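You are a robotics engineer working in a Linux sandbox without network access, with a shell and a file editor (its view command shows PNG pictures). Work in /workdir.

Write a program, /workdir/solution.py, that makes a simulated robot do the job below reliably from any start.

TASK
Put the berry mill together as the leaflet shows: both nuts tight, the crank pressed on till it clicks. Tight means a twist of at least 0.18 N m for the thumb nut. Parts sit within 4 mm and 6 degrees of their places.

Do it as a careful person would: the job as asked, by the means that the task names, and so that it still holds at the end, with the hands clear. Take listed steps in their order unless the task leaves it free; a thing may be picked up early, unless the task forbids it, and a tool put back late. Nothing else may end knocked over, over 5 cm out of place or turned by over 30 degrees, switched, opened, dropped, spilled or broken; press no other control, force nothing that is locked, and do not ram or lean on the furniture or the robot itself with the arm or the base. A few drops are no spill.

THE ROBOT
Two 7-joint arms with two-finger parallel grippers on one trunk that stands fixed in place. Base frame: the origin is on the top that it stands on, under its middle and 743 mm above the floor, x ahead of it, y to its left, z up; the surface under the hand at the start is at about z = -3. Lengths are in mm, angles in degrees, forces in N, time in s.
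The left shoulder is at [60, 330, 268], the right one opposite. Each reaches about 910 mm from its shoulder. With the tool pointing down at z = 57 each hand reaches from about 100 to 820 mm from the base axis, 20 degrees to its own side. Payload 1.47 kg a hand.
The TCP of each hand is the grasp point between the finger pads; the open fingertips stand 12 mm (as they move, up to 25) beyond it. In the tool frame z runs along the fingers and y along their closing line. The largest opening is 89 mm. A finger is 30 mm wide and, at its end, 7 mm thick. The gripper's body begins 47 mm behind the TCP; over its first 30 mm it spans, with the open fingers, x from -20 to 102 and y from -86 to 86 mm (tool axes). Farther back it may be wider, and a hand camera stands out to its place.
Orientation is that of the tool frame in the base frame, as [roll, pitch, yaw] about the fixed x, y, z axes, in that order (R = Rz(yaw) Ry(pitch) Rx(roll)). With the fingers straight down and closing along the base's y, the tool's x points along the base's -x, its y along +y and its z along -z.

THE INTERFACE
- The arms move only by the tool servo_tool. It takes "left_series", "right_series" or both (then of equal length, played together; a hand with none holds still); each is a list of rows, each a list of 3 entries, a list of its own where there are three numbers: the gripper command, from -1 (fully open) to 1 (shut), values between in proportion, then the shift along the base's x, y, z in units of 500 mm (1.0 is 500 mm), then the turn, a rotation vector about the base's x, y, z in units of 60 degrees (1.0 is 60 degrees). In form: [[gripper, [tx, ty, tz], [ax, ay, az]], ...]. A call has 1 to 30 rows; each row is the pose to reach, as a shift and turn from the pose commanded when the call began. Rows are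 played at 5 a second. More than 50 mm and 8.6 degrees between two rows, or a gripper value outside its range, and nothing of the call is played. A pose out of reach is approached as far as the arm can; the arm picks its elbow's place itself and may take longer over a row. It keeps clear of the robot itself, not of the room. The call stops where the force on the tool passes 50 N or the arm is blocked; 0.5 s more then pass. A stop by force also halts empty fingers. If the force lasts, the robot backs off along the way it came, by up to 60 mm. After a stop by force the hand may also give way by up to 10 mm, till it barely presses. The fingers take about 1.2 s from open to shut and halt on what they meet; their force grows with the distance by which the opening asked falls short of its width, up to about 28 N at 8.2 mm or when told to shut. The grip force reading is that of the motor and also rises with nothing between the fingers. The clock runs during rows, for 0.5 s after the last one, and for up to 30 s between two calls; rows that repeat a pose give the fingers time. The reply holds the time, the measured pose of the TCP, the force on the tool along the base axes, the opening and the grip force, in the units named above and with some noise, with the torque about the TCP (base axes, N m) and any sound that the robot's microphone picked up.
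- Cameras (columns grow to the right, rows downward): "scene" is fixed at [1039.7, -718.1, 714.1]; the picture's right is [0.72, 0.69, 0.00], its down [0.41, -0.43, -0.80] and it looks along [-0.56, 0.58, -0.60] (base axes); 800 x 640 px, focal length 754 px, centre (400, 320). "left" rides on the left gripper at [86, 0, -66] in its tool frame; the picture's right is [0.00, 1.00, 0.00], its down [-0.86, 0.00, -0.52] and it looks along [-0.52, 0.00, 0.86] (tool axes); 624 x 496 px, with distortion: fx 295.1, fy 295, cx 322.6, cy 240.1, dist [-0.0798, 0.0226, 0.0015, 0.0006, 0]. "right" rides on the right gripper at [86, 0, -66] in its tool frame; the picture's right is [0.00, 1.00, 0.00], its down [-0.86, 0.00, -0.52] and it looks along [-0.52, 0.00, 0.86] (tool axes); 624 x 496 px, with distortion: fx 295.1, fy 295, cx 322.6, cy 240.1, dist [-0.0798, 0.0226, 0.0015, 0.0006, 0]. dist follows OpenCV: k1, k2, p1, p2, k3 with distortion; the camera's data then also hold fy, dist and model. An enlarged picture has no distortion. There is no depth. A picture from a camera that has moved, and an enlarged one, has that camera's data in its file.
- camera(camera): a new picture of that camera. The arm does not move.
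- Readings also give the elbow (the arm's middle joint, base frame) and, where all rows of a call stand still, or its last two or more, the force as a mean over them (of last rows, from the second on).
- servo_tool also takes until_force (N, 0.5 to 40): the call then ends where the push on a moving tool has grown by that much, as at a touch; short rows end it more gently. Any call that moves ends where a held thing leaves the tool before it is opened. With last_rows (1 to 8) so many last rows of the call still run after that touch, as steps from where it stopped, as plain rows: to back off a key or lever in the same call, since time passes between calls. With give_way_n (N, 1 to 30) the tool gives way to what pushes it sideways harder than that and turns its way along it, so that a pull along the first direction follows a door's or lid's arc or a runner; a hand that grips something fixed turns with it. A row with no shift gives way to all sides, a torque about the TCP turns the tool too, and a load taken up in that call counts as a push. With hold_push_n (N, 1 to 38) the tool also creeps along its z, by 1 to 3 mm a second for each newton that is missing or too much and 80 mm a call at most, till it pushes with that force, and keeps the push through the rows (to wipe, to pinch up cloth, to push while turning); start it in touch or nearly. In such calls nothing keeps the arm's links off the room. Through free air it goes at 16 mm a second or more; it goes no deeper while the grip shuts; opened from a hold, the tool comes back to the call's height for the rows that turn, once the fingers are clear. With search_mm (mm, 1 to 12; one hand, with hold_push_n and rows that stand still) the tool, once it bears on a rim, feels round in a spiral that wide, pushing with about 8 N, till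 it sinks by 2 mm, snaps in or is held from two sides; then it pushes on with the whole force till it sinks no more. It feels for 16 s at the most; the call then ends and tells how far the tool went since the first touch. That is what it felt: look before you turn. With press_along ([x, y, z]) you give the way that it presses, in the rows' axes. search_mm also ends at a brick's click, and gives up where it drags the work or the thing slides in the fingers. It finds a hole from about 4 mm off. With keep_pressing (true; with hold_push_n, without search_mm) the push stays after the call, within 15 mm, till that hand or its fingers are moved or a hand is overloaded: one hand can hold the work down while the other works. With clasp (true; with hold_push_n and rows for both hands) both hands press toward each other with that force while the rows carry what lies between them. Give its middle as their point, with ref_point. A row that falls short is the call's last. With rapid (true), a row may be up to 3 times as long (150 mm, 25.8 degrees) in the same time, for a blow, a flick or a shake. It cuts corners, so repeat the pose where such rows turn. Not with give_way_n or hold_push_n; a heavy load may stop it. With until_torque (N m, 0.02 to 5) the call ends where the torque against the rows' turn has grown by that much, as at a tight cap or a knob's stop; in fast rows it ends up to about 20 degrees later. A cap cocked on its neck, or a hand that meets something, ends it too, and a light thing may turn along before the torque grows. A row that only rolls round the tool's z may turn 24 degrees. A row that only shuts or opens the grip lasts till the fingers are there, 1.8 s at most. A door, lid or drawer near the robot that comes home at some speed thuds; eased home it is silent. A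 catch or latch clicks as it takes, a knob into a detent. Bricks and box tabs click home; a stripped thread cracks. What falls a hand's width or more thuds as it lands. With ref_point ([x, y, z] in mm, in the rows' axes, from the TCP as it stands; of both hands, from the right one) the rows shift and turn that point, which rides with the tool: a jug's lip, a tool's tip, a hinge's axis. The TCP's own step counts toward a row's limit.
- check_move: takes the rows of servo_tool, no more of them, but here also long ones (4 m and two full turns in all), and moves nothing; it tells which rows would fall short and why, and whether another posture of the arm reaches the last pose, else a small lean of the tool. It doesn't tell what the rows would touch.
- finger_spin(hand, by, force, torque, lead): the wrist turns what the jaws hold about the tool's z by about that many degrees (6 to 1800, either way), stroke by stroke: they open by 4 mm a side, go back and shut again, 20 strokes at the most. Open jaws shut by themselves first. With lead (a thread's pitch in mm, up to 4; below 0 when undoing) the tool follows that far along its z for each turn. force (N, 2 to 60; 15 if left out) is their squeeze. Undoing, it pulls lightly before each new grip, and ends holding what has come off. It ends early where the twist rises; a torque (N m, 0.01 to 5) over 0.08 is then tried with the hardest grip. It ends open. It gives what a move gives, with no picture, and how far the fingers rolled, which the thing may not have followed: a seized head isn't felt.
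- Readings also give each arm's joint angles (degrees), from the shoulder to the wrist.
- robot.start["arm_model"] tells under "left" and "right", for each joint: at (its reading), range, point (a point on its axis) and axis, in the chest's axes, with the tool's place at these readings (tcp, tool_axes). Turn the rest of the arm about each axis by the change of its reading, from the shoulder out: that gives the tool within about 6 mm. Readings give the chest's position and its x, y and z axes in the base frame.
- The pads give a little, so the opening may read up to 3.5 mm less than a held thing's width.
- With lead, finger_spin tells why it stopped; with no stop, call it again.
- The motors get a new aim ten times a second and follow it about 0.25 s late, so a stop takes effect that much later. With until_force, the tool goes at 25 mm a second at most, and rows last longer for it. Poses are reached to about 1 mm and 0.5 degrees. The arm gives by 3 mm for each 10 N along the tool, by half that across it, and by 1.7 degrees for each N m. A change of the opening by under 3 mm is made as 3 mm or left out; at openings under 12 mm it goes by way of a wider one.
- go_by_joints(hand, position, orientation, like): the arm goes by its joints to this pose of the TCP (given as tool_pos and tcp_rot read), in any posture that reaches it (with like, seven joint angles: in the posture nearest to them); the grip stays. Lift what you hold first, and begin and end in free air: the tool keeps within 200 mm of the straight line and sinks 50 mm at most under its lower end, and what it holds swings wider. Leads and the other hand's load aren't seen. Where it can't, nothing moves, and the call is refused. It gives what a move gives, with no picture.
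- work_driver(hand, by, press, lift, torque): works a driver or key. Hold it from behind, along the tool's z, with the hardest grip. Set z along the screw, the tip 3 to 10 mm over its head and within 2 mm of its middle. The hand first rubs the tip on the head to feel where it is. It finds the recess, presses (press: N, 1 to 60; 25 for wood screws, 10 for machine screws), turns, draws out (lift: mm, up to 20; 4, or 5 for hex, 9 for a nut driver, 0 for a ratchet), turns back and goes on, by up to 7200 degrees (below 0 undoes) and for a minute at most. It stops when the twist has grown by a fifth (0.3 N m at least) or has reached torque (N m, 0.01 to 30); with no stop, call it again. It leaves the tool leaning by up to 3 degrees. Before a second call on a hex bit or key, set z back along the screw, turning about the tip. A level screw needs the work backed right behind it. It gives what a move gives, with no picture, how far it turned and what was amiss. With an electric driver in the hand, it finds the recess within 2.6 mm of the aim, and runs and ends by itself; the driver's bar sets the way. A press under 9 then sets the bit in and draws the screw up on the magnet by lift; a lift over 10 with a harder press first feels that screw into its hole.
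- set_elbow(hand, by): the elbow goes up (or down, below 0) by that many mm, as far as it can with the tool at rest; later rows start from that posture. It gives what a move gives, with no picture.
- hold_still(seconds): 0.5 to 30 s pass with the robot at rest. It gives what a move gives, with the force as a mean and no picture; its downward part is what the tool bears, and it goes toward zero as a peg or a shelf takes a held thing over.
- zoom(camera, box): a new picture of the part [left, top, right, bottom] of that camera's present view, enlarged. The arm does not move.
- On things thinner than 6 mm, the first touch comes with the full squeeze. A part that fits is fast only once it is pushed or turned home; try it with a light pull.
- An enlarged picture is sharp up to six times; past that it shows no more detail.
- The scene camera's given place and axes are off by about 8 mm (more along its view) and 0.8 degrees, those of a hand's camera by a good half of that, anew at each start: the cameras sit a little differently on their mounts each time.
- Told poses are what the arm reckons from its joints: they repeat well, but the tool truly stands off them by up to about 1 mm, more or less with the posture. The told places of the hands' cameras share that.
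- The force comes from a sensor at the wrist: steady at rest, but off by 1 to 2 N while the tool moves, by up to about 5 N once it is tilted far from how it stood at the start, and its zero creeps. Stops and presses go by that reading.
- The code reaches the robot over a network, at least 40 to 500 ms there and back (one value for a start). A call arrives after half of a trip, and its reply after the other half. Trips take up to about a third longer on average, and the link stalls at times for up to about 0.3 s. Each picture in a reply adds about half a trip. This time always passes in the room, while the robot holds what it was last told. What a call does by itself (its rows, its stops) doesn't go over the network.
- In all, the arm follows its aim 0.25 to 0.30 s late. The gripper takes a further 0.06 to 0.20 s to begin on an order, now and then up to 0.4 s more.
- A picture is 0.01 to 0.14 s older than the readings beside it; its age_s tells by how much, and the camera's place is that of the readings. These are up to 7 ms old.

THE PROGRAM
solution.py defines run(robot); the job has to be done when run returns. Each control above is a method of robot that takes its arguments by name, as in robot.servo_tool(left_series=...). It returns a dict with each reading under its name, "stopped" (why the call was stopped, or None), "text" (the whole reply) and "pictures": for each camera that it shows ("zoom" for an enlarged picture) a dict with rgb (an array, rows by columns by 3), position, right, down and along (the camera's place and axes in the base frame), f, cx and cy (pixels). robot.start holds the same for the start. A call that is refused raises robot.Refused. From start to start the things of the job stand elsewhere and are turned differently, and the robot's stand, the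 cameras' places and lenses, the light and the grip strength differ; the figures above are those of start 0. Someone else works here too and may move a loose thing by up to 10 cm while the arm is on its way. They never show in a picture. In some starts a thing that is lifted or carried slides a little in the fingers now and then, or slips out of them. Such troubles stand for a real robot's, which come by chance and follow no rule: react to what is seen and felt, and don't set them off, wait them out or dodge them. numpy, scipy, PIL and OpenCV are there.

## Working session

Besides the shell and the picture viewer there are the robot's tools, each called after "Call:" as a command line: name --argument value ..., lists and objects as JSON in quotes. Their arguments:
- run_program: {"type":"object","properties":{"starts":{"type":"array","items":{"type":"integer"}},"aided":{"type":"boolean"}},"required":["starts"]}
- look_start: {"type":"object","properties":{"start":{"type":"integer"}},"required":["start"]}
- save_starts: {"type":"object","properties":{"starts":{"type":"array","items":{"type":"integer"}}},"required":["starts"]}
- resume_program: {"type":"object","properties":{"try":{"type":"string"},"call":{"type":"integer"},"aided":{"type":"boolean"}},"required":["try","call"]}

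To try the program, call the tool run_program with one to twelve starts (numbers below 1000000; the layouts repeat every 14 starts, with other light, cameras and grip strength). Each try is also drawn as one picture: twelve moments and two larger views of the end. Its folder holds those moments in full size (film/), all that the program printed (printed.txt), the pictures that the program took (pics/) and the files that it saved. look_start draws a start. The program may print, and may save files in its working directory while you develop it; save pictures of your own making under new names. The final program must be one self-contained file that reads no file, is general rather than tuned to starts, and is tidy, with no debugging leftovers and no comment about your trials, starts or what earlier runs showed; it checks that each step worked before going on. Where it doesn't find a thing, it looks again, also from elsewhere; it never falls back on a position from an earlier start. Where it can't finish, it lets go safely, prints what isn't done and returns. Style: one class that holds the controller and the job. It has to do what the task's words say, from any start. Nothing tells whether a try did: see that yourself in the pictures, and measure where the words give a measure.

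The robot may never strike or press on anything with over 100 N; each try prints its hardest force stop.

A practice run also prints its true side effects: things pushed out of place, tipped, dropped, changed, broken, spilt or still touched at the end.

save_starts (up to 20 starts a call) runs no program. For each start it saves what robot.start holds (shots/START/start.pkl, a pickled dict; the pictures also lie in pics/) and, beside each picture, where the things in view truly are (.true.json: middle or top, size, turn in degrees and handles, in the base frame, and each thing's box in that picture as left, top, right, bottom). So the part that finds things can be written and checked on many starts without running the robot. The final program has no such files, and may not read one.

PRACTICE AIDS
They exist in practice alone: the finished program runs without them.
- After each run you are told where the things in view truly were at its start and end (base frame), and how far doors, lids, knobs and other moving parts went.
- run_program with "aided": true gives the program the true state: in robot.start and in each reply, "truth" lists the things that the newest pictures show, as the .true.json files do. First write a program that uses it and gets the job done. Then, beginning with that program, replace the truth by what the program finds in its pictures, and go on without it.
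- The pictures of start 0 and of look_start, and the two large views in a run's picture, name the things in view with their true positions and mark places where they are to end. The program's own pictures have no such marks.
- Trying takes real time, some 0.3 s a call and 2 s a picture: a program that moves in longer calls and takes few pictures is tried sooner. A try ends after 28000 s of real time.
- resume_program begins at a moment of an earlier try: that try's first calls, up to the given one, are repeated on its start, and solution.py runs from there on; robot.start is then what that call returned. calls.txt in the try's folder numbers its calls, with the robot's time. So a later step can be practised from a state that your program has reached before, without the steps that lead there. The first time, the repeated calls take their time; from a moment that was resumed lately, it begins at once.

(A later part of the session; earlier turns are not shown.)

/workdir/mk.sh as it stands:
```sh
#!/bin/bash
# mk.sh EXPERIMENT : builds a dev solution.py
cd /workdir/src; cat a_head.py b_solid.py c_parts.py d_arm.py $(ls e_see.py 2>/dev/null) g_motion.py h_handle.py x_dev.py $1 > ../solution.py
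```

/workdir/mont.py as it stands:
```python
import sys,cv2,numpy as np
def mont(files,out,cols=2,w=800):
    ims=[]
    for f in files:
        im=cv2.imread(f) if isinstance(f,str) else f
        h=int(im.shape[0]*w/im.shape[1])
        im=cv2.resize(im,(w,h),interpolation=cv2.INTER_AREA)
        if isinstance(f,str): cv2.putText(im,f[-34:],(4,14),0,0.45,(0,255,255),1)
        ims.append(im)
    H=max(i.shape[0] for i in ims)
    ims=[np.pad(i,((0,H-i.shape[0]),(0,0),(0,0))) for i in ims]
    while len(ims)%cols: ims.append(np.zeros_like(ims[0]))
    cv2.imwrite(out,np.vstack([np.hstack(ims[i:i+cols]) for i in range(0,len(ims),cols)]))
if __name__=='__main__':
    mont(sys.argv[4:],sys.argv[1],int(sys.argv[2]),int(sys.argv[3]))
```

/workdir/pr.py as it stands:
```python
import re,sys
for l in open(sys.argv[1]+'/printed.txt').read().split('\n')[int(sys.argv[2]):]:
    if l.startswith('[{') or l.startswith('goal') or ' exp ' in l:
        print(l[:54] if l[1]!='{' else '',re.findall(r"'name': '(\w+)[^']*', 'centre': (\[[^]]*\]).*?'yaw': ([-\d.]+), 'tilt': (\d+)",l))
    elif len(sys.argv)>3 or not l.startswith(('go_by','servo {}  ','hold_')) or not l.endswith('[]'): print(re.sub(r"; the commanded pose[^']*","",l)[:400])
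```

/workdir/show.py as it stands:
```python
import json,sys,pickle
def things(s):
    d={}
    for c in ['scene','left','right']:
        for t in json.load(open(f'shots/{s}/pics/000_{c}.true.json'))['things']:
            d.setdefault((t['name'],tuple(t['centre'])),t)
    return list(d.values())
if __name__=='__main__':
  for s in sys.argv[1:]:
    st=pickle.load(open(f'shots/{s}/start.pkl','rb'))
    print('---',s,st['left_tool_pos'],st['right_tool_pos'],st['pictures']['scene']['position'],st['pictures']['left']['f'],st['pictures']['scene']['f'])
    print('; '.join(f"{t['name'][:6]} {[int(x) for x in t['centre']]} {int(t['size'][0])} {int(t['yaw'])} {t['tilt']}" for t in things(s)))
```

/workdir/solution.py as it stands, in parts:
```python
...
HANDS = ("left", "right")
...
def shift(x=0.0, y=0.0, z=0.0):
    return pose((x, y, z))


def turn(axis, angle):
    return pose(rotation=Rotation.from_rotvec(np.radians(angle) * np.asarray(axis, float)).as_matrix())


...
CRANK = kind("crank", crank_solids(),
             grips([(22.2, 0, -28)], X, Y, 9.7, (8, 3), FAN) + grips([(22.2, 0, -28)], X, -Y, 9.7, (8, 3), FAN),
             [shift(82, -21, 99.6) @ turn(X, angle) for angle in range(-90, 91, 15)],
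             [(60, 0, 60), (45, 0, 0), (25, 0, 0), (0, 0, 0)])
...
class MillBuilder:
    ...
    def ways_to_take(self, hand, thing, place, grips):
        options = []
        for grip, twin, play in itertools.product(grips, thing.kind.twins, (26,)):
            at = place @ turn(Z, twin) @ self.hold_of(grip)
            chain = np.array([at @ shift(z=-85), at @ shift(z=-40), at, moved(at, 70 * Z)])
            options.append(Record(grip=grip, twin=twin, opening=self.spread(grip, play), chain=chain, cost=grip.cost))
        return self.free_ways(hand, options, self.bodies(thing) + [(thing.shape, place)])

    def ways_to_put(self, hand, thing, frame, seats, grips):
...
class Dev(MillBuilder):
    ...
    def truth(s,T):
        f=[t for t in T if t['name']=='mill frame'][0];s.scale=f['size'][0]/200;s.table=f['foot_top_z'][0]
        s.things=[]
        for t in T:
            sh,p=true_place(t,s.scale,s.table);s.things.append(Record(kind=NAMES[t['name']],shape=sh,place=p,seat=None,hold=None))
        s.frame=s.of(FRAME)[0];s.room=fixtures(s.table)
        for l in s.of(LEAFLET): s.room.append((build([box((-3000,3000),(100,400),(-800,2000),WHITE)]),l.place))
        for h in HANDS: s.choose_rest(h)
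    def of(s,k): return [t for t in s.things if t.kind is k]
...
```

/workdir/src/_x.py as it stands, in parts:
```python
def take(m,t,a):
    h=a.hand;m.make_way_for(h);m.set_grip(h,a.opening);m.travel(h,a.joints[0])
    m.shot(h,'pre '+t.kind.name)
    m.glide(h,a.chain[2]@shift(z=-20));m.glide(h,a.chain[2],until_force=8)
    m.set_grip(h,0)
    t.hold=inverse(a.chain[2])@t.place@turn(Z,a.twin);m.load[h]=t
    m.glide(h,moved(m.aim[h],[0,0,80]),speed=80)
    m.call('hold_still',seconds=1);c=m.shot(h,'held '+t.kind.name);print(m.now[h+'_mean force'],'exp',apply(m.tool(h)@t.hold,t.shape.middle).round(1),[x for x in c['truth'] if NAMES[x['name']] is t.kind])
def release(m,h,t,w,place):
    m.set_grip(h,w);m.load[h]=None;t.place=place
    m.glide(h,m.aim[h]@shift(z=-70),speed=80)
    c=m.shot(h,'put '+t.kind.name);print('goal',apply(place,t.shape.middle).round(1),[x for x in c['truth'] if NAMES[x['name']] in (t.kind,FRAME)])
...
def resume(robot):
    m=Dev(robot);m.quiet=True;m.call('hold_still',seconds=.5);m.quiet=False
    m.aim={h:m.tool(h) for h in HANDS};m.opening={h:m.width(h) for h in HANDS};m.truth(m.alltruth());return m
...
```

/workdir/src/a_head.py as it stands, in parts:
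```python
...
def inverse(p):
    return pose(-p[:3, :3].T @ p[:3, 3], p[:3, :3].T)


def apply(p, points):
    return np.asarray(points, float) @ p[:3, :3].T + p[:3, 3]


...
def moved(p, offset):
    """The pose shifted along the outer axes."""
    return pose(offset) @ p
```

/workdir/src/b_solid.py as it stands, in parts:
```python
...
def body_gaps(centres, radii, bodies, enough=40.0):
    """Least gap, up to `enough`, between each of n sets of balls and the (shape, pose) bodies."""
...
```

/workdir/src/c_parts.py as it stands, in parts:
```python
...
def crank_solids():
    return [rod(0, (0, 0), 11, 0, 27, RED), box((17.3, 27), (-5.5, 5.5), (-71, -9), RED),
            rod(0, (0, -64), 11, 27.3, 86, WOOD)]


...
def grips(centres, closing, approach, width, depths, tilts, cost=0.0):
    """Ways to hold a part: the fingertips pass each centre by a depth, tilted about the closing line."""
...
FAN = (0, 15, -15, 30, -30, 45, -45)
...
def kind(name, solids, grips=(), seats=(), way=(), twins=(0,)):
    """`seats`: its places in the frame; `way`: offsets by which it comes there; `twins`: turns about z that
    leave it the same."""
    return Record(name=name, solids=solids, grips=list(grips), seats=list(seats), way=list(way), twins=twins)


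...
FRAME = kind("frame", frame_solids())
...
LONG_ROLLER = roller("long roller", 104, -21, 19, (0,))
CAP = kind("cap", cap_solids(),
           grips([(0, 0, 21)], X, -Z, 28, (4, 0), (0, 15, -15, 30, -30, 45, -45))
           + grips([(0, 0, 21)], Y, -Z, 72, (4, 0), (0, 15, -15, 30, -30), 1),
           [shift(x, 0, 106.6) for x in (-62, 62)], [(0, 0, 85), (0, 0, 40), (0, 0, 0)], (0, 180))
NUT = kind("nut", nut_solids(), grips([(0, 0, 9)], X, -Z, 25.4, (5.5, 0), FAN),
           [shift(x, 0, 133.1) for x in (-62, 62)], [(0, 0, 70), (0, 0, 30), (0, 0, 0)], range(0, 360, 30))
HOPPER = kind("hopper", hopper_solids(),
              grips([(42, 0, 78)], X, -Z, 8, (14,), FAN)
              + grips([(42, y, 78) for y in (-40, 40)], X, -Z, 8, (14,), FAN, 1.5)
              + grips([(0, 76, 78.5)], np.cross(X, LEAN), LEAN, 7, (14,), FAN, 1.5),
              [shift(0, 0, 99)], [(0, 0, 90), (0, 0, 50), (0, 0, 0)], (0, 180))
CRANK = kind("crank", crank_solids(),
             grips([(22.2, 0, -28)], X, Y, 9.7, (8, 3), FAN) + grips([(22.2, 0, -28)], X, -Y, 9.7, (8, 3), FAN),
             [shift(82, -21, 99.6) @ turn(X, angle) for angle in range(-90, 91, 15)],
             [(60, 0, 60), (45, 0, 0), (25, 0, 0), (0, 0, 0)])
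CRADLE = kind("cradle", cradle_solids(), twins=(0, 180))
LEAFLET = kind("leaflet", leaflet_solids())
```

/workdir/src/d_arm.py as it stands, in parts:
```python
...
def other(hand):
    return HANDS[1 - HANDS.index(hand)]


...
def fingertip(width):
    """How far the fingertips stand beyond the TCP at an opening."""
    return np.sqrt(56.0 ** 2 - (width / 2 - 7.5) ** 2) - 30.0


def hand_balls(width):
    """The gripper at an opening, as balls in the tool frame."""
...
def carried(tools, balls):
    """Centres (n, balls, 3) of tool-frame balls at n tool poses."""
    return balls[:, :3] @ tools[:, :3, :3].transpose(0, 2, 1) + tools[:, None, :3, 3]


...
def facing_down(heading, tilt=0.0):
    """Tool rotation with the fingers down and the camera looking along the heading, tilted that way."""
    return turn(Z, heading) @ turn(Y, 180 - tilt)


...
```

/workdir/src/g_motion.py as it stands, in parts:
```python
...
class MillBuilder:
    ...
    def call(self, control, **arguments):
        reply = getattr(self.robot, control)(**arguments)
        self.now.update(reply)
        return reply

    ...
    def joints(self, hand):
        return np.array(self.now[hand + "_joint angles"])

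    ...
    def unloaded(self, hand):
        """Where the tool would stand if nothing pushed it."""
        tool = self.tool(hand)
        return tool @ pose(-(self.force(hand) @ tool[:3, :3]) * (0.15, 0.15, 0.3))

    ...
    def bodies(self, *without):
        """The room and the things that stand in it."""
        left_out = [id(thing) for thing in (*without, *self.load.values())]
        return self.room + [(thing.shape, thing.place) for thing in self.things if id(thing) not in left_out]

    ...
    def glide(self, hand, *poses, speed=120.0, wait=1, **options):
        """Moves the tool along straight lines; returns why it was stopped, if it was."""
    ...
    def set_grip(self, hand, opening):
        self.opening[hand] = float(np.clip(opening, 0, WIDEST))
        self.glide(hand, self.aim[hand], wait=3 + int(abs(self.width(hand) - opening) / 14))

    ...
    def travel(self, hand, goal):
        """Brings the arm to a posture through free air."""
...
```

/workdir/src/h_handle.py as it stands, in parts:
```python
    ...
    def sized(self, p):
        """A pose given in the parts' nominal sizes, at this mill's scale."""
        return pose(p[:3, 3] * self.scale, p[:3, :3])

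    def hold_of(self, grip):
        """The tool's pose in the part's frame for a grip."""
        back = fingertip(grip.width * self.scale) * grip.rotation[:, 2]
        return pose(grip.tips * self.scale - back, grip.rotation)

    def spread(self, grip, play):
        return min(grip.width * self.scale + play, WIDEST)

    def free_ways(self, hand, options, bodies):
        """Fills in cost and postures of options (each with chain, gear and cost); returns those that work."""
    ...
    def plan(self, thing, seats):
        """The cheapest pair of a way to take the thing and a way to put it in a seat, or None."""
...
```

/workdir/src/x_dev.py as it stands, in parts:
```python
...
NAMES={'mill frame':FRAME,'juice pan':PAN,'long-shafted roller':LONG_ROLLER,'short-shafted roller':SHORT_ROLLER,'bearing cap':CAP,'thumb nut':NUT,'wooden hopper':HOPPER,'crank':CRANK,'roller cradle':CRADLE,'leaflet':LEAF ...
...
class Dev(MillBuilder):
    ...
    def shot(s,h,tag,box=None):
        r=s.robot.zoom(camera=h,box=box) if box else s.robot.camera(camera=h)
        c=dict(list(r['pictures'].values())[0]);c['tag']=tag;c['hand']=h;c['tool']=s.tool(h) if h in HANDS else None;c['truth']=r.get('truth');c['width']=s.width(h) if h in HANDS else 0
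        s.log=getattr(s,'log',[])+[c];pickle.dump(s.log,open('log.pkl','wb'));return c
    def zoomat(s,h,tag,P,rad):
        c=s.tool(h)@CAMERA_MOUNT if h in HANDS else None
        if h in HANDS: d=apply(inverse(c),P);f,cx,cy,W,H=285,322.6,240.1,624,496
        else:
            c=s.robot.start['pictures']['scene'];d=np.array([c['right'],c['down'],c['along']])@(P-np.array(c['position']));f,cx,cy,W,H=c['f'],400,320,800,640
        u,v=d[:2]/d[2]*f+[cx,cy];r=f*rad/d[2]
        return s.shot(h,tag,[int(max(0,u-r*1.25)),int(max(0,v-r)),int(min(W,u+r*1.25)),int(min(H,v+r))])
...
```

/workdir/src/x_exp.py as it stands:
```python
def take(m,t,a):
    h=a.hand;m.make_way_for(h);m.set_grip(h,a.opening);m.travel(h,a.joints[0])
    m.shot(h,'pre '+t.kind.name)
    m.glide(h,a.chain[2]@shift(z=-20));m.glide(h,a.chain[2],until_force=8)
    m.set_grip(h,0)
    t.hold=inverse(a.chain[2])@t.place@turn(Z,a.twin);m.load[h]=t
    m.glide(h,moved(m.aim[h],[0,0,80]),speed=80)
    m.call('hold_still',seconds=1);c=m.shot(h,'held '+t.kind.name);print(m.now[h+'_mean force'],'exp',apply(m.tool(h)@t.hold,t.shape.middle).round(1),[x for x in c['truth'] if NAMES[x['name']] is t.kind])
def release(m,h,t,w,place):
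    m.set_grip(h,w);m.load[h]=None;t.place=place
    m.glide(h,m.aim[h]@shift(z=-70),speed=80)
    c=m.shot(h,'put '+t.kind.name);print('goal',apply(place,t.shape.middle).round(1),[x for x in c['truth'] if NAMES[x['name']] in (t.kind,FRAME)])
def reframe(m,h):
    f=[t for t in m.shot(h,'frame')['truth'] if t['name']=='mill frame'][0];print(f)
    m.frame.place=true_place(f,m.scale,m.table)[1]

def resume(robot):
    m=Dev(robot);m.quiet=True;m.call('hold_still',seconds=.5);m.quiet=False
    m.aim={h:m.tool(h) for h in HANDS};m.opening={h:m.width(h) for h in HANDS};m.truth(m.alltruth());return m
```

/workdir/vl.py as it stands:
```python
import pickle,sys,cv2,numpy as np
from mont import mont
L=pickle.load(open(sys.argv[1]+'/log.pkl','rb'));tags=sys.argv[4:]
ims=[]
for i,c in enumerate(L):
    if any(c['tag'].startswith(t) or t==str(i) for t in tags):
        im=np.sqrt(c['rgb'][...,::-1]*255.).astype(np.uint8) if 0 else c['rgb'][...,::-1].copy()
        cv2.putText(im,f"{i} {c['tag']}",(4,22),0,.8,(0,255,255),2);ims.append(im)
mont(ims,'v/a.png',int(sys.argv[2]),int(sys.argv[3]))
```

View /workdir/start0/pics/000_scene.png

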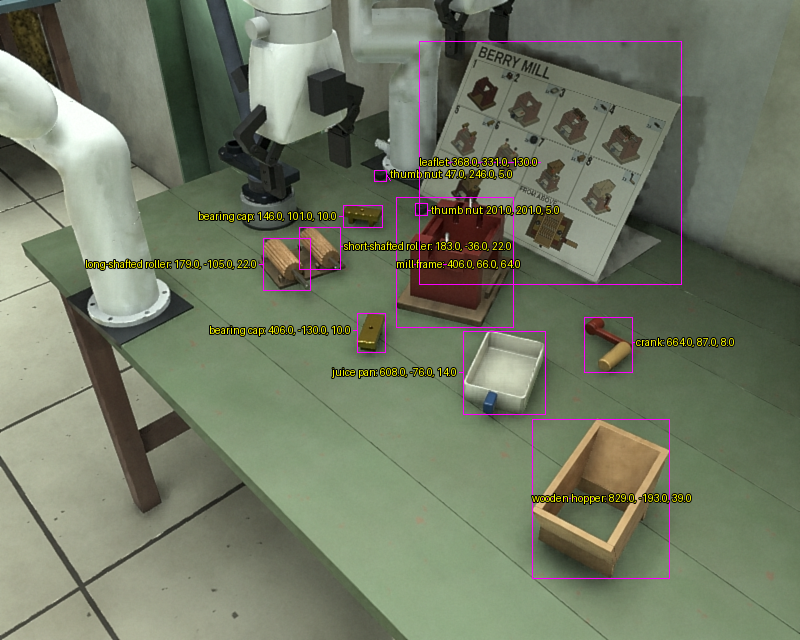

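```bash
cd /workdir; ls runs; ls runs/014*; python pr.py runs/014_start12 0 all | head -30; cat runs/014_start12/calls.txt | tail -20; python vl.py runs/014_start12 3 400 pre held hover in put
```

```text
002_start0
004_start0
005_start9
006_start9
007_start8
008_start12
009_start12
010_start12
011_start12
012_start12
013_start12
014_start12
calls.txt
film
film.png
log.pkl
pics
printed.txt
solution.py
go_by {}  l [292.1, 289.1, 266.6] [179.8, -0.1, -10.2] F [0.2, -0.4, -0.6] M [0.04, 0.01, -0.01] w 38.1 0.0 q [10, -50, 0, 150, 0, 80, 0] []
servo {}  r [140.5, -551.8, 266.6] [-180.0, 0.0, -70.1] F [-0.2, -0.5, 0.0] M [0.09, -0.03, -0.01] w 33.3 0.0 q [-68, -50, -2, 150, -1, 80, 1] []
go_by {}  r [360.3, -631.3, 286.2] [179.7, 0.0, -57.9] F [0.3, -0.5, -0.2] M [0.08, 0.05, -0.01] w 33.3 0.2 q [-43, -10, -2, 118, -1, 72, 13] []
go_by {}  r [631.5, -537.0, 166.4] [179.6, 0.2, -44.8] F [-0.3, -0.2, -0.2] M [0.04, -0.05, -0.01] w 33.3 0.0 q [-20, 30, 0, 86, 0, 64, 25] []
servo {}  r [632.8, -538.7, 103.0] [-179.5, -0.2, -45.3] F [0.0, -0.4, -0.1] M [0.06, 0.0, -0.01] w 33.3 0.0 q [-20, 34, 0, 91, 0, 55, 25] []
servo {'until_force': 8}  r [632.8, -539.2, 83.4] [-179.5, -0.3, -45.3] F [0.3, -0.3, -0.2] M [0.05, 0.05, -0.01] w 33.3 0.0 q [-20, 36, 0, 92, 0, 52, 25] []
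servo {}  r [632.6, -539.2, 83.4] [-179.7, -0.3, -45.4] F [0.3, -0.6, 0.1] M [0.08, 0.11, 0.0] w 7.8 27.9 q [-20, 36, 0, 92, 0, 52, 25] []
servo {} STOP r [632.8, -538.8, 163.8] [-179.5, -0.3, -45.3] F [0.0, -0.2, -0.1] M [0.02, 0.01, -0.01] w 0.0 21.7 q [-20, 30, 0, 87, 0, 63, 25] ['stopped in row 7 (right hand): the held thing left the tool']
hold_ {'seconds': 1}  r [632.8, -538.8, 163.8] [-179.5, -0.3, -45.3] F [-0.2, -0.4, 0.0] M [0.06, -0.02, -0.01] w 0.0 22.5 q [-20, 30, 0, 87, 0, 63, 25] []
[-0.1, -0.25, -0.18] exp [ 604.9 -566.8  119.3] [{'nam [('wooden', '[680.0, -493.0, 39.0]', '-140.0', '90')]
go_by {}  r [456.2, -150.9, 262.1] [-180.0, -0.2, -100.1] F [0.1, -0.1, -0.1] M [0.02, 0.02, -0.02] w 0.0 22.4 q [22, -8, 2, 120, 0, 68, 124] []
servo {}  r [456.5, -151.0, 221.9] [-179.8, 0.4, -100.1] F [0.0, -0.1, -0.2] M [0.02, 0.0, -0.01] w 0.0 21.7 q [22, -6, 2, 125, 0, 61, 124] []
seat z [ 456.29382935 -150.92856229  175.51513417]
servo {'until_force': 3}  r [456.2, -151.4, 172.9] [-179.8, 0.3, -100.1] F [0.2, -0.3, 0.0] M [0.04, 0.04, -0.01] w 0.0 21.3 q [22, -3, 2, 130, 0, 53, 124] []
servo {}  r [456.2, -151.4, 173.0] [-179.8, 0.4, -100.1] F [0.0, -0.2, -0.2] M [0.04, 0.01, -0.01] w 18.1 0.1 q [22, -3, 2, 130, 0, 53, 124] []
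servo {}  r [456.3, -151.1, 242.8] [-179.8, 0.4, -100.1] F [0.1, -0.3, -0.3] M [0.05, 0.02, -0.01] w 18.1 0.0 q [22, -7, 2, 123, 1, 64, 124] []
goal [ 417.  -144.   131.4] [{'name': 'mill frame', 'c [('mill', '[417.0, -144.0, 62.0]', '-10.0', '0'), ('wooden', '[680.0, -493.0, 39.0]', '-140.0', '90')]
Traceback (most recent call last):
  File "solution.py", line 858, in run
    t=m.of(CRANK)[0];a,b=m.plan(t,CRANK.seats);h=a.hand;o=other(h);F=m.frame.place
                     ^^^
TypeError: cannot unpack non-iterable NoneType object

175 607.5 s camera
176 611.1 s go_by_joints
177 612.7 s servo_tool
178 615.1 s go_by_joints
179 616.7 s go_by_joints
180 616.8 s camera
181 619.0 s servo_tool
182 620.6 s servo_tool
183 623.1 s servo_tool
184 625.1 s servo_tool
185 626.7 s hold_still
186 626.8 s camera
187 629.7 s go_by_joints
188 629.8 s camera
189 631.3 s servo_tool
190 634.1 s servo_tool
191 634.2 s camera
192 636.5 s servo_tool
193 638.3 s servo_tool
194 638.4 s camera
```

View /workdir/v/a.png

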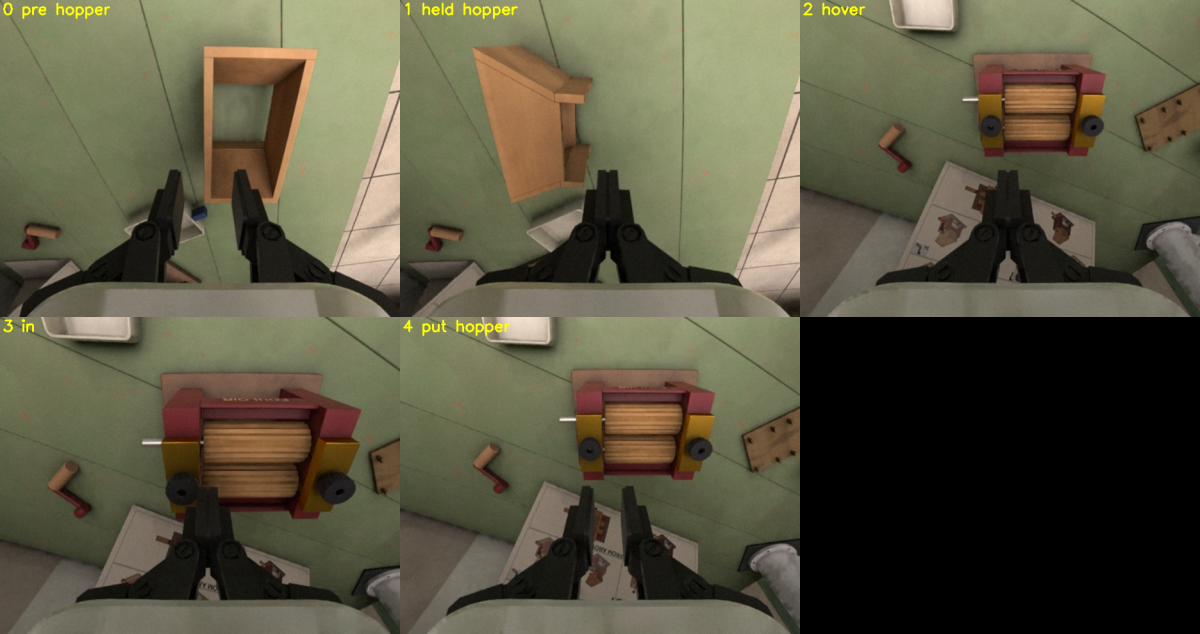

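```bash
cd /workdir; cat > t5.py <<'E'
exec(open('solution.py').read())
from show import things
st=pickle.load(open(f'shots/12/start.pkl','rb'))
m=Dev(Record(start=st));T=things(12);m.truth(T)
print([t for t in T if t['name'] in('crank',)])
m.frame.place=shift(417,-144,m.table)@turn(Z,-10)
t=m.of(CRANK)[0];print(t.place.round(2))
for h in HANDS:
    print(h,len(m.ways_to_take(h,t,t.place,CRANK.grips)),len(m.ways_to_put(h,t,m.frame.place,CRANK.seats,CRANK.grips)))
    for a in m.ways_to_take(h,t,t.place,CRANK.grips)[:3]: print(a.grip.rotation[:,2].round(2),a.grip.tips.round(),a.cost)
    for a in m.ways_to_put(h,t,m.frame.place,CRANK.seats,CRANK.grips)[:3]: print(' put',a.grip.rotation[:,2].round(2),a.grip.tips.round(),a.cost,a.seat[:3,2].round(2))
E
python t5.py; python show.py 12 0 1 2 3
```

```text
[{'name': 'crank', 'centre': [693.0, -88.0, 5.0], 'size': [82.0, 21.0, 82.0], 'yaw': -60.0, 'tilt': 90, 'foot_top_z': [-5.0, 16.0], 'box': [314, 182, 365, 208]}]
[[-8.7000e-01  0.0000e+00 -5.0000e-01  7.1318e+02]
 [-5.0000e-01 -0.0000e+00  8.7000e-01 -4.1250e+01]
 [ 0.0000e+00  1.0000e+00  0.0000e+00  5.0000e+00]
 [ 0.0000e+00  0.0000e+00  0.0000e+00  1.0000e+00]]
left 0 26
 put [ 0.    0.87 -0.5 ] [ 22.   3. -30.] 0.2052885562506236 [0.   0.97 0.26]
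 put [ 0.    0.87 -0.5 ] [ 22.   3. -30.] 0.20528855625062378 [0.   0.97 0.26]
 put [ 0.    0.87 -0.5 ] [ 22.   3. -30.] 0.24166392891587793 [0. 1. 0.]
right 3 109
[ 0. -1.  0.] [ 22.  -8. -28.] 0.46693049109668183
[ 0.   -0.97  0.26] [ 22.  -3. -27.] 2.238524221932207
[ 0.   -0.97  0.26] [ 22.  -3. -27.] 2.238524221932222
 put [ 0.    0.97 -0.26] [ 22.   3. -29.] 0.13555433538288966 [0.   0.97 0.26]
 put [ 0.    0.97 -0.26] [ 22.   3. -29.] 0.13555433538288966 [0.   0.97 0.26]
 put [0. 1. 0.] [ 22.   8. -28.] 0.13555517889752233 [0. 1. 0.]
--- 12 [388.9, -42.8, 300.7] [415.7, -437.4, 320.2] [-539.5 -326.7 1204.2] 295.1 823.1
mill f [355, -199, 62] 190 -85 0; juice  [469, -398, 12] 85 -15 0; long-s [122, -81, 21] 36 -158 90; short- [180, -41, 21] 36 -158 90; bearin [23, 148, 8] 27 -62 0; bearin [320, 16, 8] 27 -128 0; wooden [604, -566, 38] 87 -135 0; thumb  [276, 97, 3] 25 -115 0; thumb  [363, 49, 3] 25 78 0; crank [693, -88, 5] 82 -60 90; leafle [505, 165, 128] 420 -39 0; roller [147, -55, 5] 95 -68 0
--- 0 [367.3, 135.2, 367.9] [433.9, -241.3, 330.0] [1039.7 -718.1  714.1] 295.1 753.8
mill f [406, 66, 64] 188 -68 0; juice  [608, -76, 14] 85 23 0; long-s [179, -105, 22] 36 -105 90; short- [183, -36, 22] 36 -105 90; bearin [406, -130, 10] 26 32 0; bearin [146, 101, 10] 26 -63 0; wooden [829, -193, 39] 86 -172 0; thumb  [47, 246, 5] 24 -119 0; thumb  [201, 201, 5] 24 113 0; crank [664, 87, 8] 81 -1 90; leafle [368, 331, 130] 420 -4 0
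--- 1 [370.4, 415.5, 312.6] [391.4, 30.1, 334.6] [-40.7 793.5 791.9] 295.1 782.0
mill f [244, 314, 67] 190 -94 0; juice  [155, 69, 16] 86 -151 0; long-s [355, 517, 25] 36 -163 90; short- [417, 551, 25] 36 -163 90; bearin [401, 161, 13] 27 166 0; bearin [106, 477, 13] 27 139 0; wooden [286, -164, 42] 87 142 0; thumb  [515, 546, 7] 25 -178 0; thumb  [399, 259, 7] 25 128 0; crank [546, 14, 10] 82 -108 90; roller [382, 540, 9] 95 -73 0; leafle [636, 297, 125] 398 -89 0
--- 2 [382.7, 81.7, 289.5] [439.9, -329.7, 292.1] [1037.8  316.4  805. ] 295.1 710.3
mill f [482, -92, 63] 199 94 0; juice  [342, 125, 10] 89 -15 0; long-s [755, 60, 19] 38 53 90; short- [723, -6, 19] 38 53 90; bearin [668, -223, 6] 28 8 0; bearin [749, -132, 6] 28 136 0; wooden [136, 7, 37] 91 175 0; thumb  [649, -309, 1] 26 115 0; thumb  [676, -134, 1] 26 77 0; crank [270, -92, 4] 85 169 90; leafle [535, -443, 118] 396 175 0
--- 3 [454.1, 380.0, 315.4] [317.1, -49.7, 370.5] [413.3 875.6 817.4] 295.1 654.6
mill f [427, 68, 59] 189 50 0; juice  [138, 161, 9] 85 24 0; long-s [545, 431, 18] 36 154 90; short- [612, 414, 18] 36 154 90; bearin [553, 212, 5] 27 30 0; bearin [313, 350, 5] 27 -37 0; wooden [95, -130, 35] 87 -169 0; thumb  [571, 563, 0] 25 -45 0; thumb  [689, 211, 0] 25 -51 0; crank [229, -34, 3] 81 -125 90; roller [580, 430, 2] 95 -116 0
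```

```bash
cd /workdir; cat >> t5.py <<'E'
print('--')
hp=m.of(HOPPER)[0];hp.place=m.frame.place@m.sized(HOPPER.seats[0])
for n,s in zip(m.of(NUT),NUT.seats): n.place=m.frame.place@m.sized(s)
for n,s in zip(m.of(CAP),CAP.seats): n.place=m.frame.place@m.sized(s)
g=[g for g in CRANK.grips if g.rotation[1,2]<0]
for gi in g[:14]:
  o=[]
  for seat in CRANK.seats:
    T=m.frame.place@m.sized(seat)@m.hold_of(gi);b=hand_balls(m.spread(gi,4))
    o.append(int(body_gaps(carried(T[None],b),b[:,3]+0.1 * (b[:, 3] - 3.5),m.bodies(t),8.)[0]))
  print(gi.rotation[:,2].round(2),gi.rotation[:,0].round(1),o)
E
python t5.py | sed -n '/--/,$p'
```

```text
--
[ 0. -1.  0.] [ 0.  0. -1.] [-134, -135, -123, -99, -83, -71, -48, -18, -13, -13, -11, -4, -6]
[ 0. -1.  0.] [-0.  0.  1.] [-134, -135, -123, -99, -65, -25, -13, -13, -13, -13, -11, -4, -6]
[ 0.   -0.97 -0.26] [ 0.   0.3 -1. ] [-128, -116, -93, -79, -68, -47, -19, -13, -11, -12, -7, -10, -8]
[ 0.   -0.97 -0.26] [ 0.  -0.3  1. ] [-128, -116, -93, -61, -26, -18, -17, -13, -11, -12, -7, -10, -8]
[ 0.   -0.97  0.26] [ 0.  -0.3 -1. ] [-128, -141, -141, -128, -103, -86, -72, -47, -15, -13, -8, -5, -4]
[ 0.   -0.97  0.26] [-0.   0.3  1. ] [-128, -141, -141, -128, -103, -67, -26, -13, -13, -13, -8, -5, -4]
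[ 0.   -0.87 -0.5 ] [ 0.   0.5 -0.9] [-109, -87, -73, -64, -45, -24, -16, -14, -10, -12, -10, -9, -4]
[ 0.   -0.87 -0.5 ] [ 0.  -0.5  0.9] [-109, -87, -55, -26, -25, -24, -16, -14, -10, -12, -10, -9, -4]
[ 0.   -0.87  0.5 ] [ 0.  -0.5 -0.9] [-109, -135, -141, -142, -132, -106, -87, -71, -45, -11, -13, -4, -4]
[ 0.   -0.87  0.5 ] [-0.   0.5  0.9] [-109, -135, -141, -142, -132, -106, -68, -28, -14, -9, -13, -4, -4]
[ 0.   -0.71 -0.71] [ 0.   0.7 -0.7] [-80, -67, -58, -40, -26, -23, -15, -11, -13, -11, -8, -5, -6]
[ 0.   -0.71 -0.71] [ 0.  -0.7  0.7] [-80, -49, -26, -26, -26, -23, -15, -11, -13, -11, -8, -5, -6]
[ 0.   -0.71  0.71] [ 0.  -0.7 -0.7] [-80, -116, -141, -136, -138, -135, -107, -86, -68, -40, -13, -12, -4]
[ 0.   -0.71  0.71] [-0.   0.7  0.7] [-80, -116, -141, -136, -138, -135, -107, -67, -32, -17, -13, -12, -4]
```

```bash
cd /workdir; python - <<'E'
import re
s=open('src/c_parts.py').read()
old=s[s.index('CRANK = kind('):s.index('CRADLE = kind')]
new='''CRANK = kind("crank", crank_solids(),
             [grip for side in (Y, -Y) for grip in grips([(46, 0, -64)], Z, side, 22, (7, 2), FAN)],
             [shift(82, -21, 99.6) @ turn(X, angle) for angle in range(-90, 91, 15)],
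             [(60, 0, 60), (45, 0, 0), (25, 0, 0), (0, 0, 0)])
'''
open('src/c_parts.py','w').write(s.replace(old,new))
E
cat > src/x6.py <<'E'
def tr(m,h,tag): print([(x['name'][:5],x['centre'],x['yaw'],x['tilt']) for x in m.shot(h,tag)['truth'] if NAMES[x['name']] in(CRANK,FRAME,LONG_ROLLER)])
def run(robot):
    m=resume(robot)
    t=m.of(CRANK)[0];a,b=m.plan(t,CRANK.seats);h=a.hand;o=other(h);F=m.frame.place
    print(h,b.seat[:3,2].round(2),b.cost,a.grip.rotation.round(2))
    take(m,t,a);m.travel(h,b.joints[0]);m.shot(h,'hover')
    m.glide(h,b.chain[1],speed=60);tr(m,h,'hover');m.zoomat(h,'z',apply(F,[100,-21,95]),50)
    print('seat',b.chain[3][:3,3]);m.glide(h,b.chain[2],speed=40);m.glide(h,moved(b.chain[3],-F[:3,0]*5),until_force=3,speed=15);tr(m,h,'in')
    left=(m.unloaded(h)[:3,3]-b.chain[3][:3,3])@F[:3,0];print('left',left);m.zoomat(h,'z',apply(F,[100,-21,95]),50)
    if left>15:
        m.glide(h,m.aim[h],wait=3,hold_push_n=6,search_mm=4,press_along=(-F[:3,0]).tolist());tr(m,h,'search')
        left=(m.unloaded(h)[:3,3]-b.chain[3][:3,3])@F[:3,0];print('left',left);m.zoomat(h,'z',apply(F,[100,-21,95]),50)
    release(m,h,t,b.opening+6,m.frame.place@m.sized(b.seat));m.call('hold_still',seconds=2);tr(m,h,'rel');m.zoomat('scene','end',F[:3,3]+[0,0,90],170)
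E
cat src/x_exp.py src/x6.py > src/_x.py; ./mk.sh _x.py
```

```text
(no output)
```

Call:
resume_program --try "013_start12" --call 171 --aided true

```text
start 12: the program crashed; ended at 645 s after 30 calls; force stops 0; side effects: none; picture: runs/015_start12/film.png
truly, at the start (base frame, mm): mill frame middle [355.0, -199.0, 62.0], turned -85.0 degrees; juice pan middle [469.0, -398.0, 12.0], turned -15.0 degrees; long-shafted roller middle [122.0, -81.0, 21.0], turned -158.0 degrees; short-shafted roller middle [180.0, -41.0, 21.0], turned -158.0 degrees; bearing cap middle [23.0, 148.0, 8.0], turned -62.0 degrees; bearing cap middle [320.0, 16.0, 8.0], turned -128.0 degrees; wooden hopper middle [604.0, -566.0, 38.0], turned -135.0 degrees; thumb nut middle [276.0, 97.0, 3.0], turned -115.0 degrees; thumb nut middle [363.0, 49.0, 3.0], turned 78.0 degrees; crank middle [693.0, -88.0, 5.0], turned -60.0 degrees; leaflet middle [505.0, 165.0, 128.0], turned -39.0 degrees; roller cradle middle [147.0, -55.0, 5.0], turned -68.0 degrees
truly, at the end (base frame, mm): mill frame middle [417.0, -144.0, 62.0], turned -10.0 degrees; juice pan middle [536.0, -347.0, 12.0], turned -14.0 degrees; long-shafted roller middle [426.0, -165.0, 90.0], turned -100.0 degrees; short-shafted roller middle [421.0, -124.0, 90.0], turned -100.0 degrees; bearing cap middle [359.0, -133.0, 109.0], turned -10.0 degrees; bearing cap middle [476.0, -154.0, 109.0], turned 170.0 degrees; wooden hopper middle [604.0, -566.0, 38.0], turned -135.0 degrees; thumb nut middle [359.0, -134.0, 130.0], turned 44.0 degrees; thumb nut middle [475.0, -154.0, 130.0], turned 51.0 degrees; crank middle [536.0, -186.0, 56.0], turned -157.0 degrees; leaflet middle [505.0, 165.0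, 128.0], turned -39.0 degrees; roller cradle middle [148.0, -55.0, 5.0], turned -68.0 degrees
, [427.0, -166.0, 90.0], -100.0, 90), ('crank', [579.0, -163.0, 81.0], 80.0, 90)]
seat [ 544.35256349 -122.01421274   92.28686136]
servo {}  r [568.4, -125.6, 92.3] [-165.0, 0.0, 169.8] F [0.1, -0.1, -1.0] M [0.01, 0.03, -0.02] w 20.7 28.2 q [23, 30, 4, 98, -16, 62, -135] []
servo {'until_force': 3} STOP r [545.4, -121.7, 92.1] [-165.0, 0.1, 170.0] F [1.1, -0.1, -0.6] M [-0.01, 0.02, 0.03] w 20.7 28.1 q [24, 27, 4, 103, -16, 60, -133] ["stopped in row 10 (right hand): the force on the tool changed by as much as was asked; the commanded pose now lies on the row's line, as far along as the tool got"]
[('mill ', [417.0, -144.0, 62.0], -10.0, 0), ('long-', [426.0, -165.0, 90.0], -100.0, 90), ('crank', [537.0, -155.0, 81.0], 80.0, 90)]
left 0.8117221528769789
servo {}  r [545.3, -121.7, 91.9] [-164.9, 0.1, 170.1] F [0.2, -0.2, -0.1] M [0.02, 0.05, -0.02] w 30.3 0.1 q [24, 27, 4, 103, -16, 60, -133] []
servo {}  r [548.0, -103.5, 160.2] [-165.0, 0.1, 170.1] F [-0.1, -0.2, 0.1] M [0.04, -0.01, -0.01] w 30.3 0.0 q [25, 24, 6, 96, -15, 71, -134] []
goal [ 535.6 -155.3   81.5] [{'name': 'mill frame', 'centre': [417.0, -144.0, 62.0], 'size': [190.0, 142.0, 135.0], 'yaw': -10.0, 'tilt': 0, 'foot_top_z': [-5.0, 130.0]}, {'name': 'crank', 'centre': [536.0, -186.0, 56.0], 'size': [82.0, 21.0, 82.0], 'yaw': -157.0, 'tilt': 95, 'foot_top_z': [11.0, 101.0]}]
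hold_ {'seconds': 2}  r [548.1, -103.7, 160.0] [-164.9, 0.1, 170.1] F [-0.1, -0.1, 0.0] M [0.01, -0.01, 0.0] w 30.3 0.1 q [25, 24, 6, 96, -15, 71, -134] []
[('mill ', [417.0, -144.0, 62.0], -10.0, 0), ('long-', [426.0, -165.0, 90.0], -100.0, 90), ('crank', [536.0, -186.0, 56.0], -157.0, 95)]
Traceback (most recent call last):
  File "solution.py", line 864, in run
    release(m,h,t,b.opening+6,m.frame.place@m.sized(b.seat));m.call('hold_still',seconds=2);tr(m,h,'rel');m.zoomat('scene','end',F[:3,3]+[0,0,90],170)
                                                                                                          ~~~~~~~~^^^^^^^^^^^^^^^^^^^^^^^^^^^^^^^^^^^^
  File "solution.py", line 818, in zoomat
    c=s.robot.start['pictures']['scene'];d=np.array([c['right'],c['down'],c['along']])@(P-np.array(c['position']));f,cx,cy,W,H=c['f'],400,320,800,640
      ~~~~~~~~~~~~~~~~~~~~~~~~~^^^^^^^^^
KeyError: 'scene'
```

```bash
cd /workdir; python pr.py runs/015_start12 0 all | head -20; python vl.py runs/015_start12 4 400 pre held z in put
```

```text
right [ 0.   -0.97  0.26] 0.01617507395617426 [[-1. -0.  0.]
 [ 0. -0. -1.]
 [ 0. -1.  0.]]
go_by {}  l [292.4, 289.3, 266.0] [179.8, 0.1, -9.9] F [0.0, -0.3, -0.6] M [0.03, -0.02, -0.03] w 38.1 0.0 q [10, -50, 0, 150, 0, 80, 0] []
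servo {}  r [140.6, -551.6, 266.6] [180.0, 0.0, -70.1] F [0.1, -0.3, -0.1] M [0.05, 0.01, -0.01] w 47.4 0.0 q [-68, -50, -2, 150, -1, 80, 1] []
go_by {}  r [489.8, -539.6, 292.2] [179.5, 0.1, -20.4] F [0.3, -0.1, 0.0] M [0.01, 0.05, -0.01] w 47.4 0.1 q [-26, 0, 0, 106, 0, 74, -5] []
go_by {}  r [704.6, -115.4, 108.8] [180.0, -0.1, 29.9] F [-0.2, 0.1, 0.2] M [0.0, -0.03, -0.02] w 47.4 0.1 q [18, 50, 0, 63, 0, 67, -11] []
servo {}  r [706.5, -116.2, 44.9] [179.9, 0.1, 29.9] F [-0.2, -0.4, -0.2] M [0.06, -0.01, -0.01] w 47.4 0.0 q [18, 55, 0, 65, -1, 60, -11] []
servo {'until_force': 8}  r [706.9, -116.4, 25.0] [179.9, 0.1, 29.8] F [0.1, -0.3, 0.1] M [0.05, 0.02, -0.01] w 47.4 0.0 q [18, 57, 0, 65, -1, 58, -11] []
servo {}  r [706.9, -116.4, 25.1] [179.9, 0.1, 30.2] F [-0.2, -0.2, -0.1] M [0.04, -0.02, -0.01] w 20.7 27.7 q [18, 56, 1, 65, -1, 58, -12] []
servo {}  r [706.5, -115.8, 104.8] [179.9, 0.2, 30.2] F [0.1, -0.5, -0.7] M [0.07, 0.02, -0.01] w 20.7 27.6 q [18, 51, 1, 62, -1, 67, -12] []
hold_ {'seconds': 1}  r [706.6, -115.8, 104.9] [179.9, 0.1, 30.2] F [-0.2, -0.1, -0.9] M [0.01, -0.02, -0.02] w 20.7 27.6 q [18, 51, 1, 62, -1, 67, -12] []
[-0.01, -0.27, -0.84] exp [693.8 -88.1  85.6] [{'name' [('crank', '[693.0, -88.0, 85.0]', '-60.0', '90')]
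go_by {}  r [678.2, -47.7, 295.8] [168.5, 6.4, 126.9] F [-0.3, -0.3, -0.6] M [0.05, -0.05, 0.0] w 20.7 27.6 q [23, 33, 5, 64, -7, 70, -99] []
go_by {}  r [599.9, -132.3, 149.8] [-164.9, -0.1, 170.0] F [-0.4, 0.0, -0.9] M [-0.01, -0.04, 0.0] w 20.7 27.7 q [23, 31, 3, 87, -14, 72, -139] []
servo {}  r [587.3, -129.4, 91.9] [-165.0, 0.0, 169.8] F [-0.2, -0.1, -0.7] M [0.02, -0.03, 0.0] w 20.7 27.6 q [23, 33, 3, 93, -16, 63, -136] []
[('mill ', [417.0, -144.0, 62.0], -10.0, 0), ('long-', [427.0, -166.0, 90.0], -100.0, 90), ('crank', [579.0, -163.0, 81.0], 80.0, 90)]
seat [ 544.35256349 -122.01421274   92.28686136]
servo {}  r [568.4, -125.6, 92.3] [-165.0, 0.0, 169.8] F [0.1, -0.1, -1.0] M [0.01, 0.03, -0.02] w 20.7 28.2 q [23, 30, 4, 98, -16, 62, -135] []
servo {'until_force': 3} STOP r [545.4, -121.7, 92.1] [-165.0, 0.1, 170.0] F [1.1, -0.1, -0.6] M [-0.01, 0.02, 0.03] w 20.7 28.1 q [24, 27, 4, 103, -16, 60, -133] ["stopped in row 10 (right hand): the force on the tool changed by as much as was asked's line, as far along as the tool got"]
```

View /workdir/v/a.png

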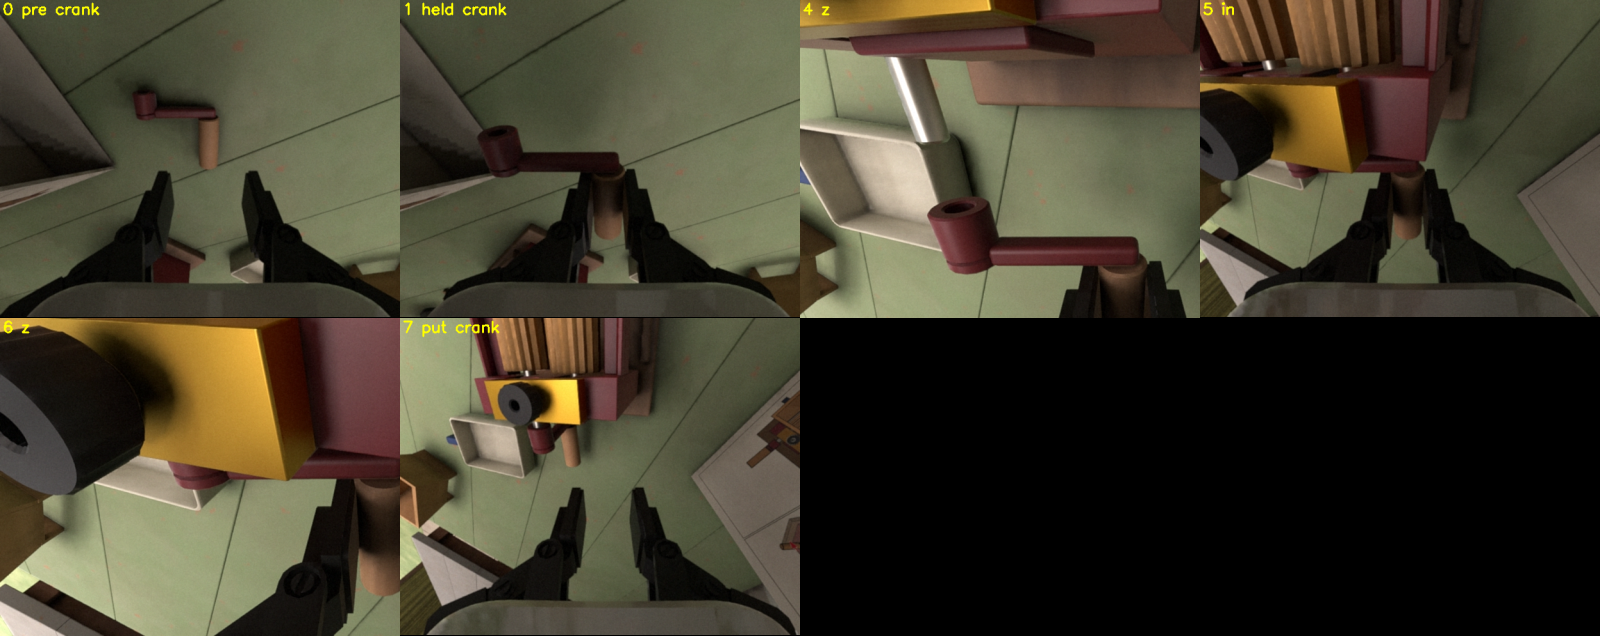

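```bash
cd /workdir; tail -5 runs/015_start12/calls.txt; cat > src/x7.py <<'E'
def tr(m,h,tag): print([(x['name'][:5],x['centre'],x['yaw'],x['tilt']) for x in m.shot(h,tag)['truth'] if NAMES[x['name']] in(CRANK,FRAME,LONG_ROLLER)])
def run(robot):
    m=resume(robot);h='right';F=m.frame.place;m.things=[t for t in m.things if t.kind is not CRANK]
    T=F@m.sized(shift(109,-21,99.6))@shift(15+14,0,-9)@facing_down(180)@shift(z=-fingertip(0))
    br=m.free_ways(h,[Record(chain=np.array([T@shift(z=-70),T]),opening=0,cost=0)],m.bodies())[0]
    m.set_grip(h,0);m.travel(h,br.joints[0]);m.glide(h,br.chain[1]);m.zoomat(h,'z',apply(F,[100,-21,95]),50)
    m.glide(h,moved(br.chain[1],-F[:3,0]*25),until_force=2,speed=10);m.zoomat(h,'z',apply(F,[100,-21,95]),50)
    at=lambda:print('x',(apply(inverse(F),m.unloaded(h)[:3,3])[0]-15)/m.scale)
    at()
    for f in (5,9,13,17,21):
        m.glide(h,m.aim[h],wait=5,hold_push_n=f,press_along=(-F[:3,0]).tolist());at();tr(m,h,'p')
        if 'click' in m.now['text']: print(m.now['text'][-300:],{k:v for k,v in m.now.items() if not k.startswith(('left','right','pict','text','truth','arm_m'))});break
    m.zoomat(h,'z',apply(F,[100,-21,95]),50)
    m.glide(h,br.chain[1],br.chain[0]);tr(m,h,'end');m.zoomat(h,'z',apply(F,[100,-21,95]),50)
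E
cat src/x_exp.py src/x7.py > src/_x.py; ./mk.sh _x.py
```

```text
197 639.9 s servo_tool
198 641.7 s servo_tool
199 641.8 s camera
200 644.5 s hold_still
201 644.6 s camera
```

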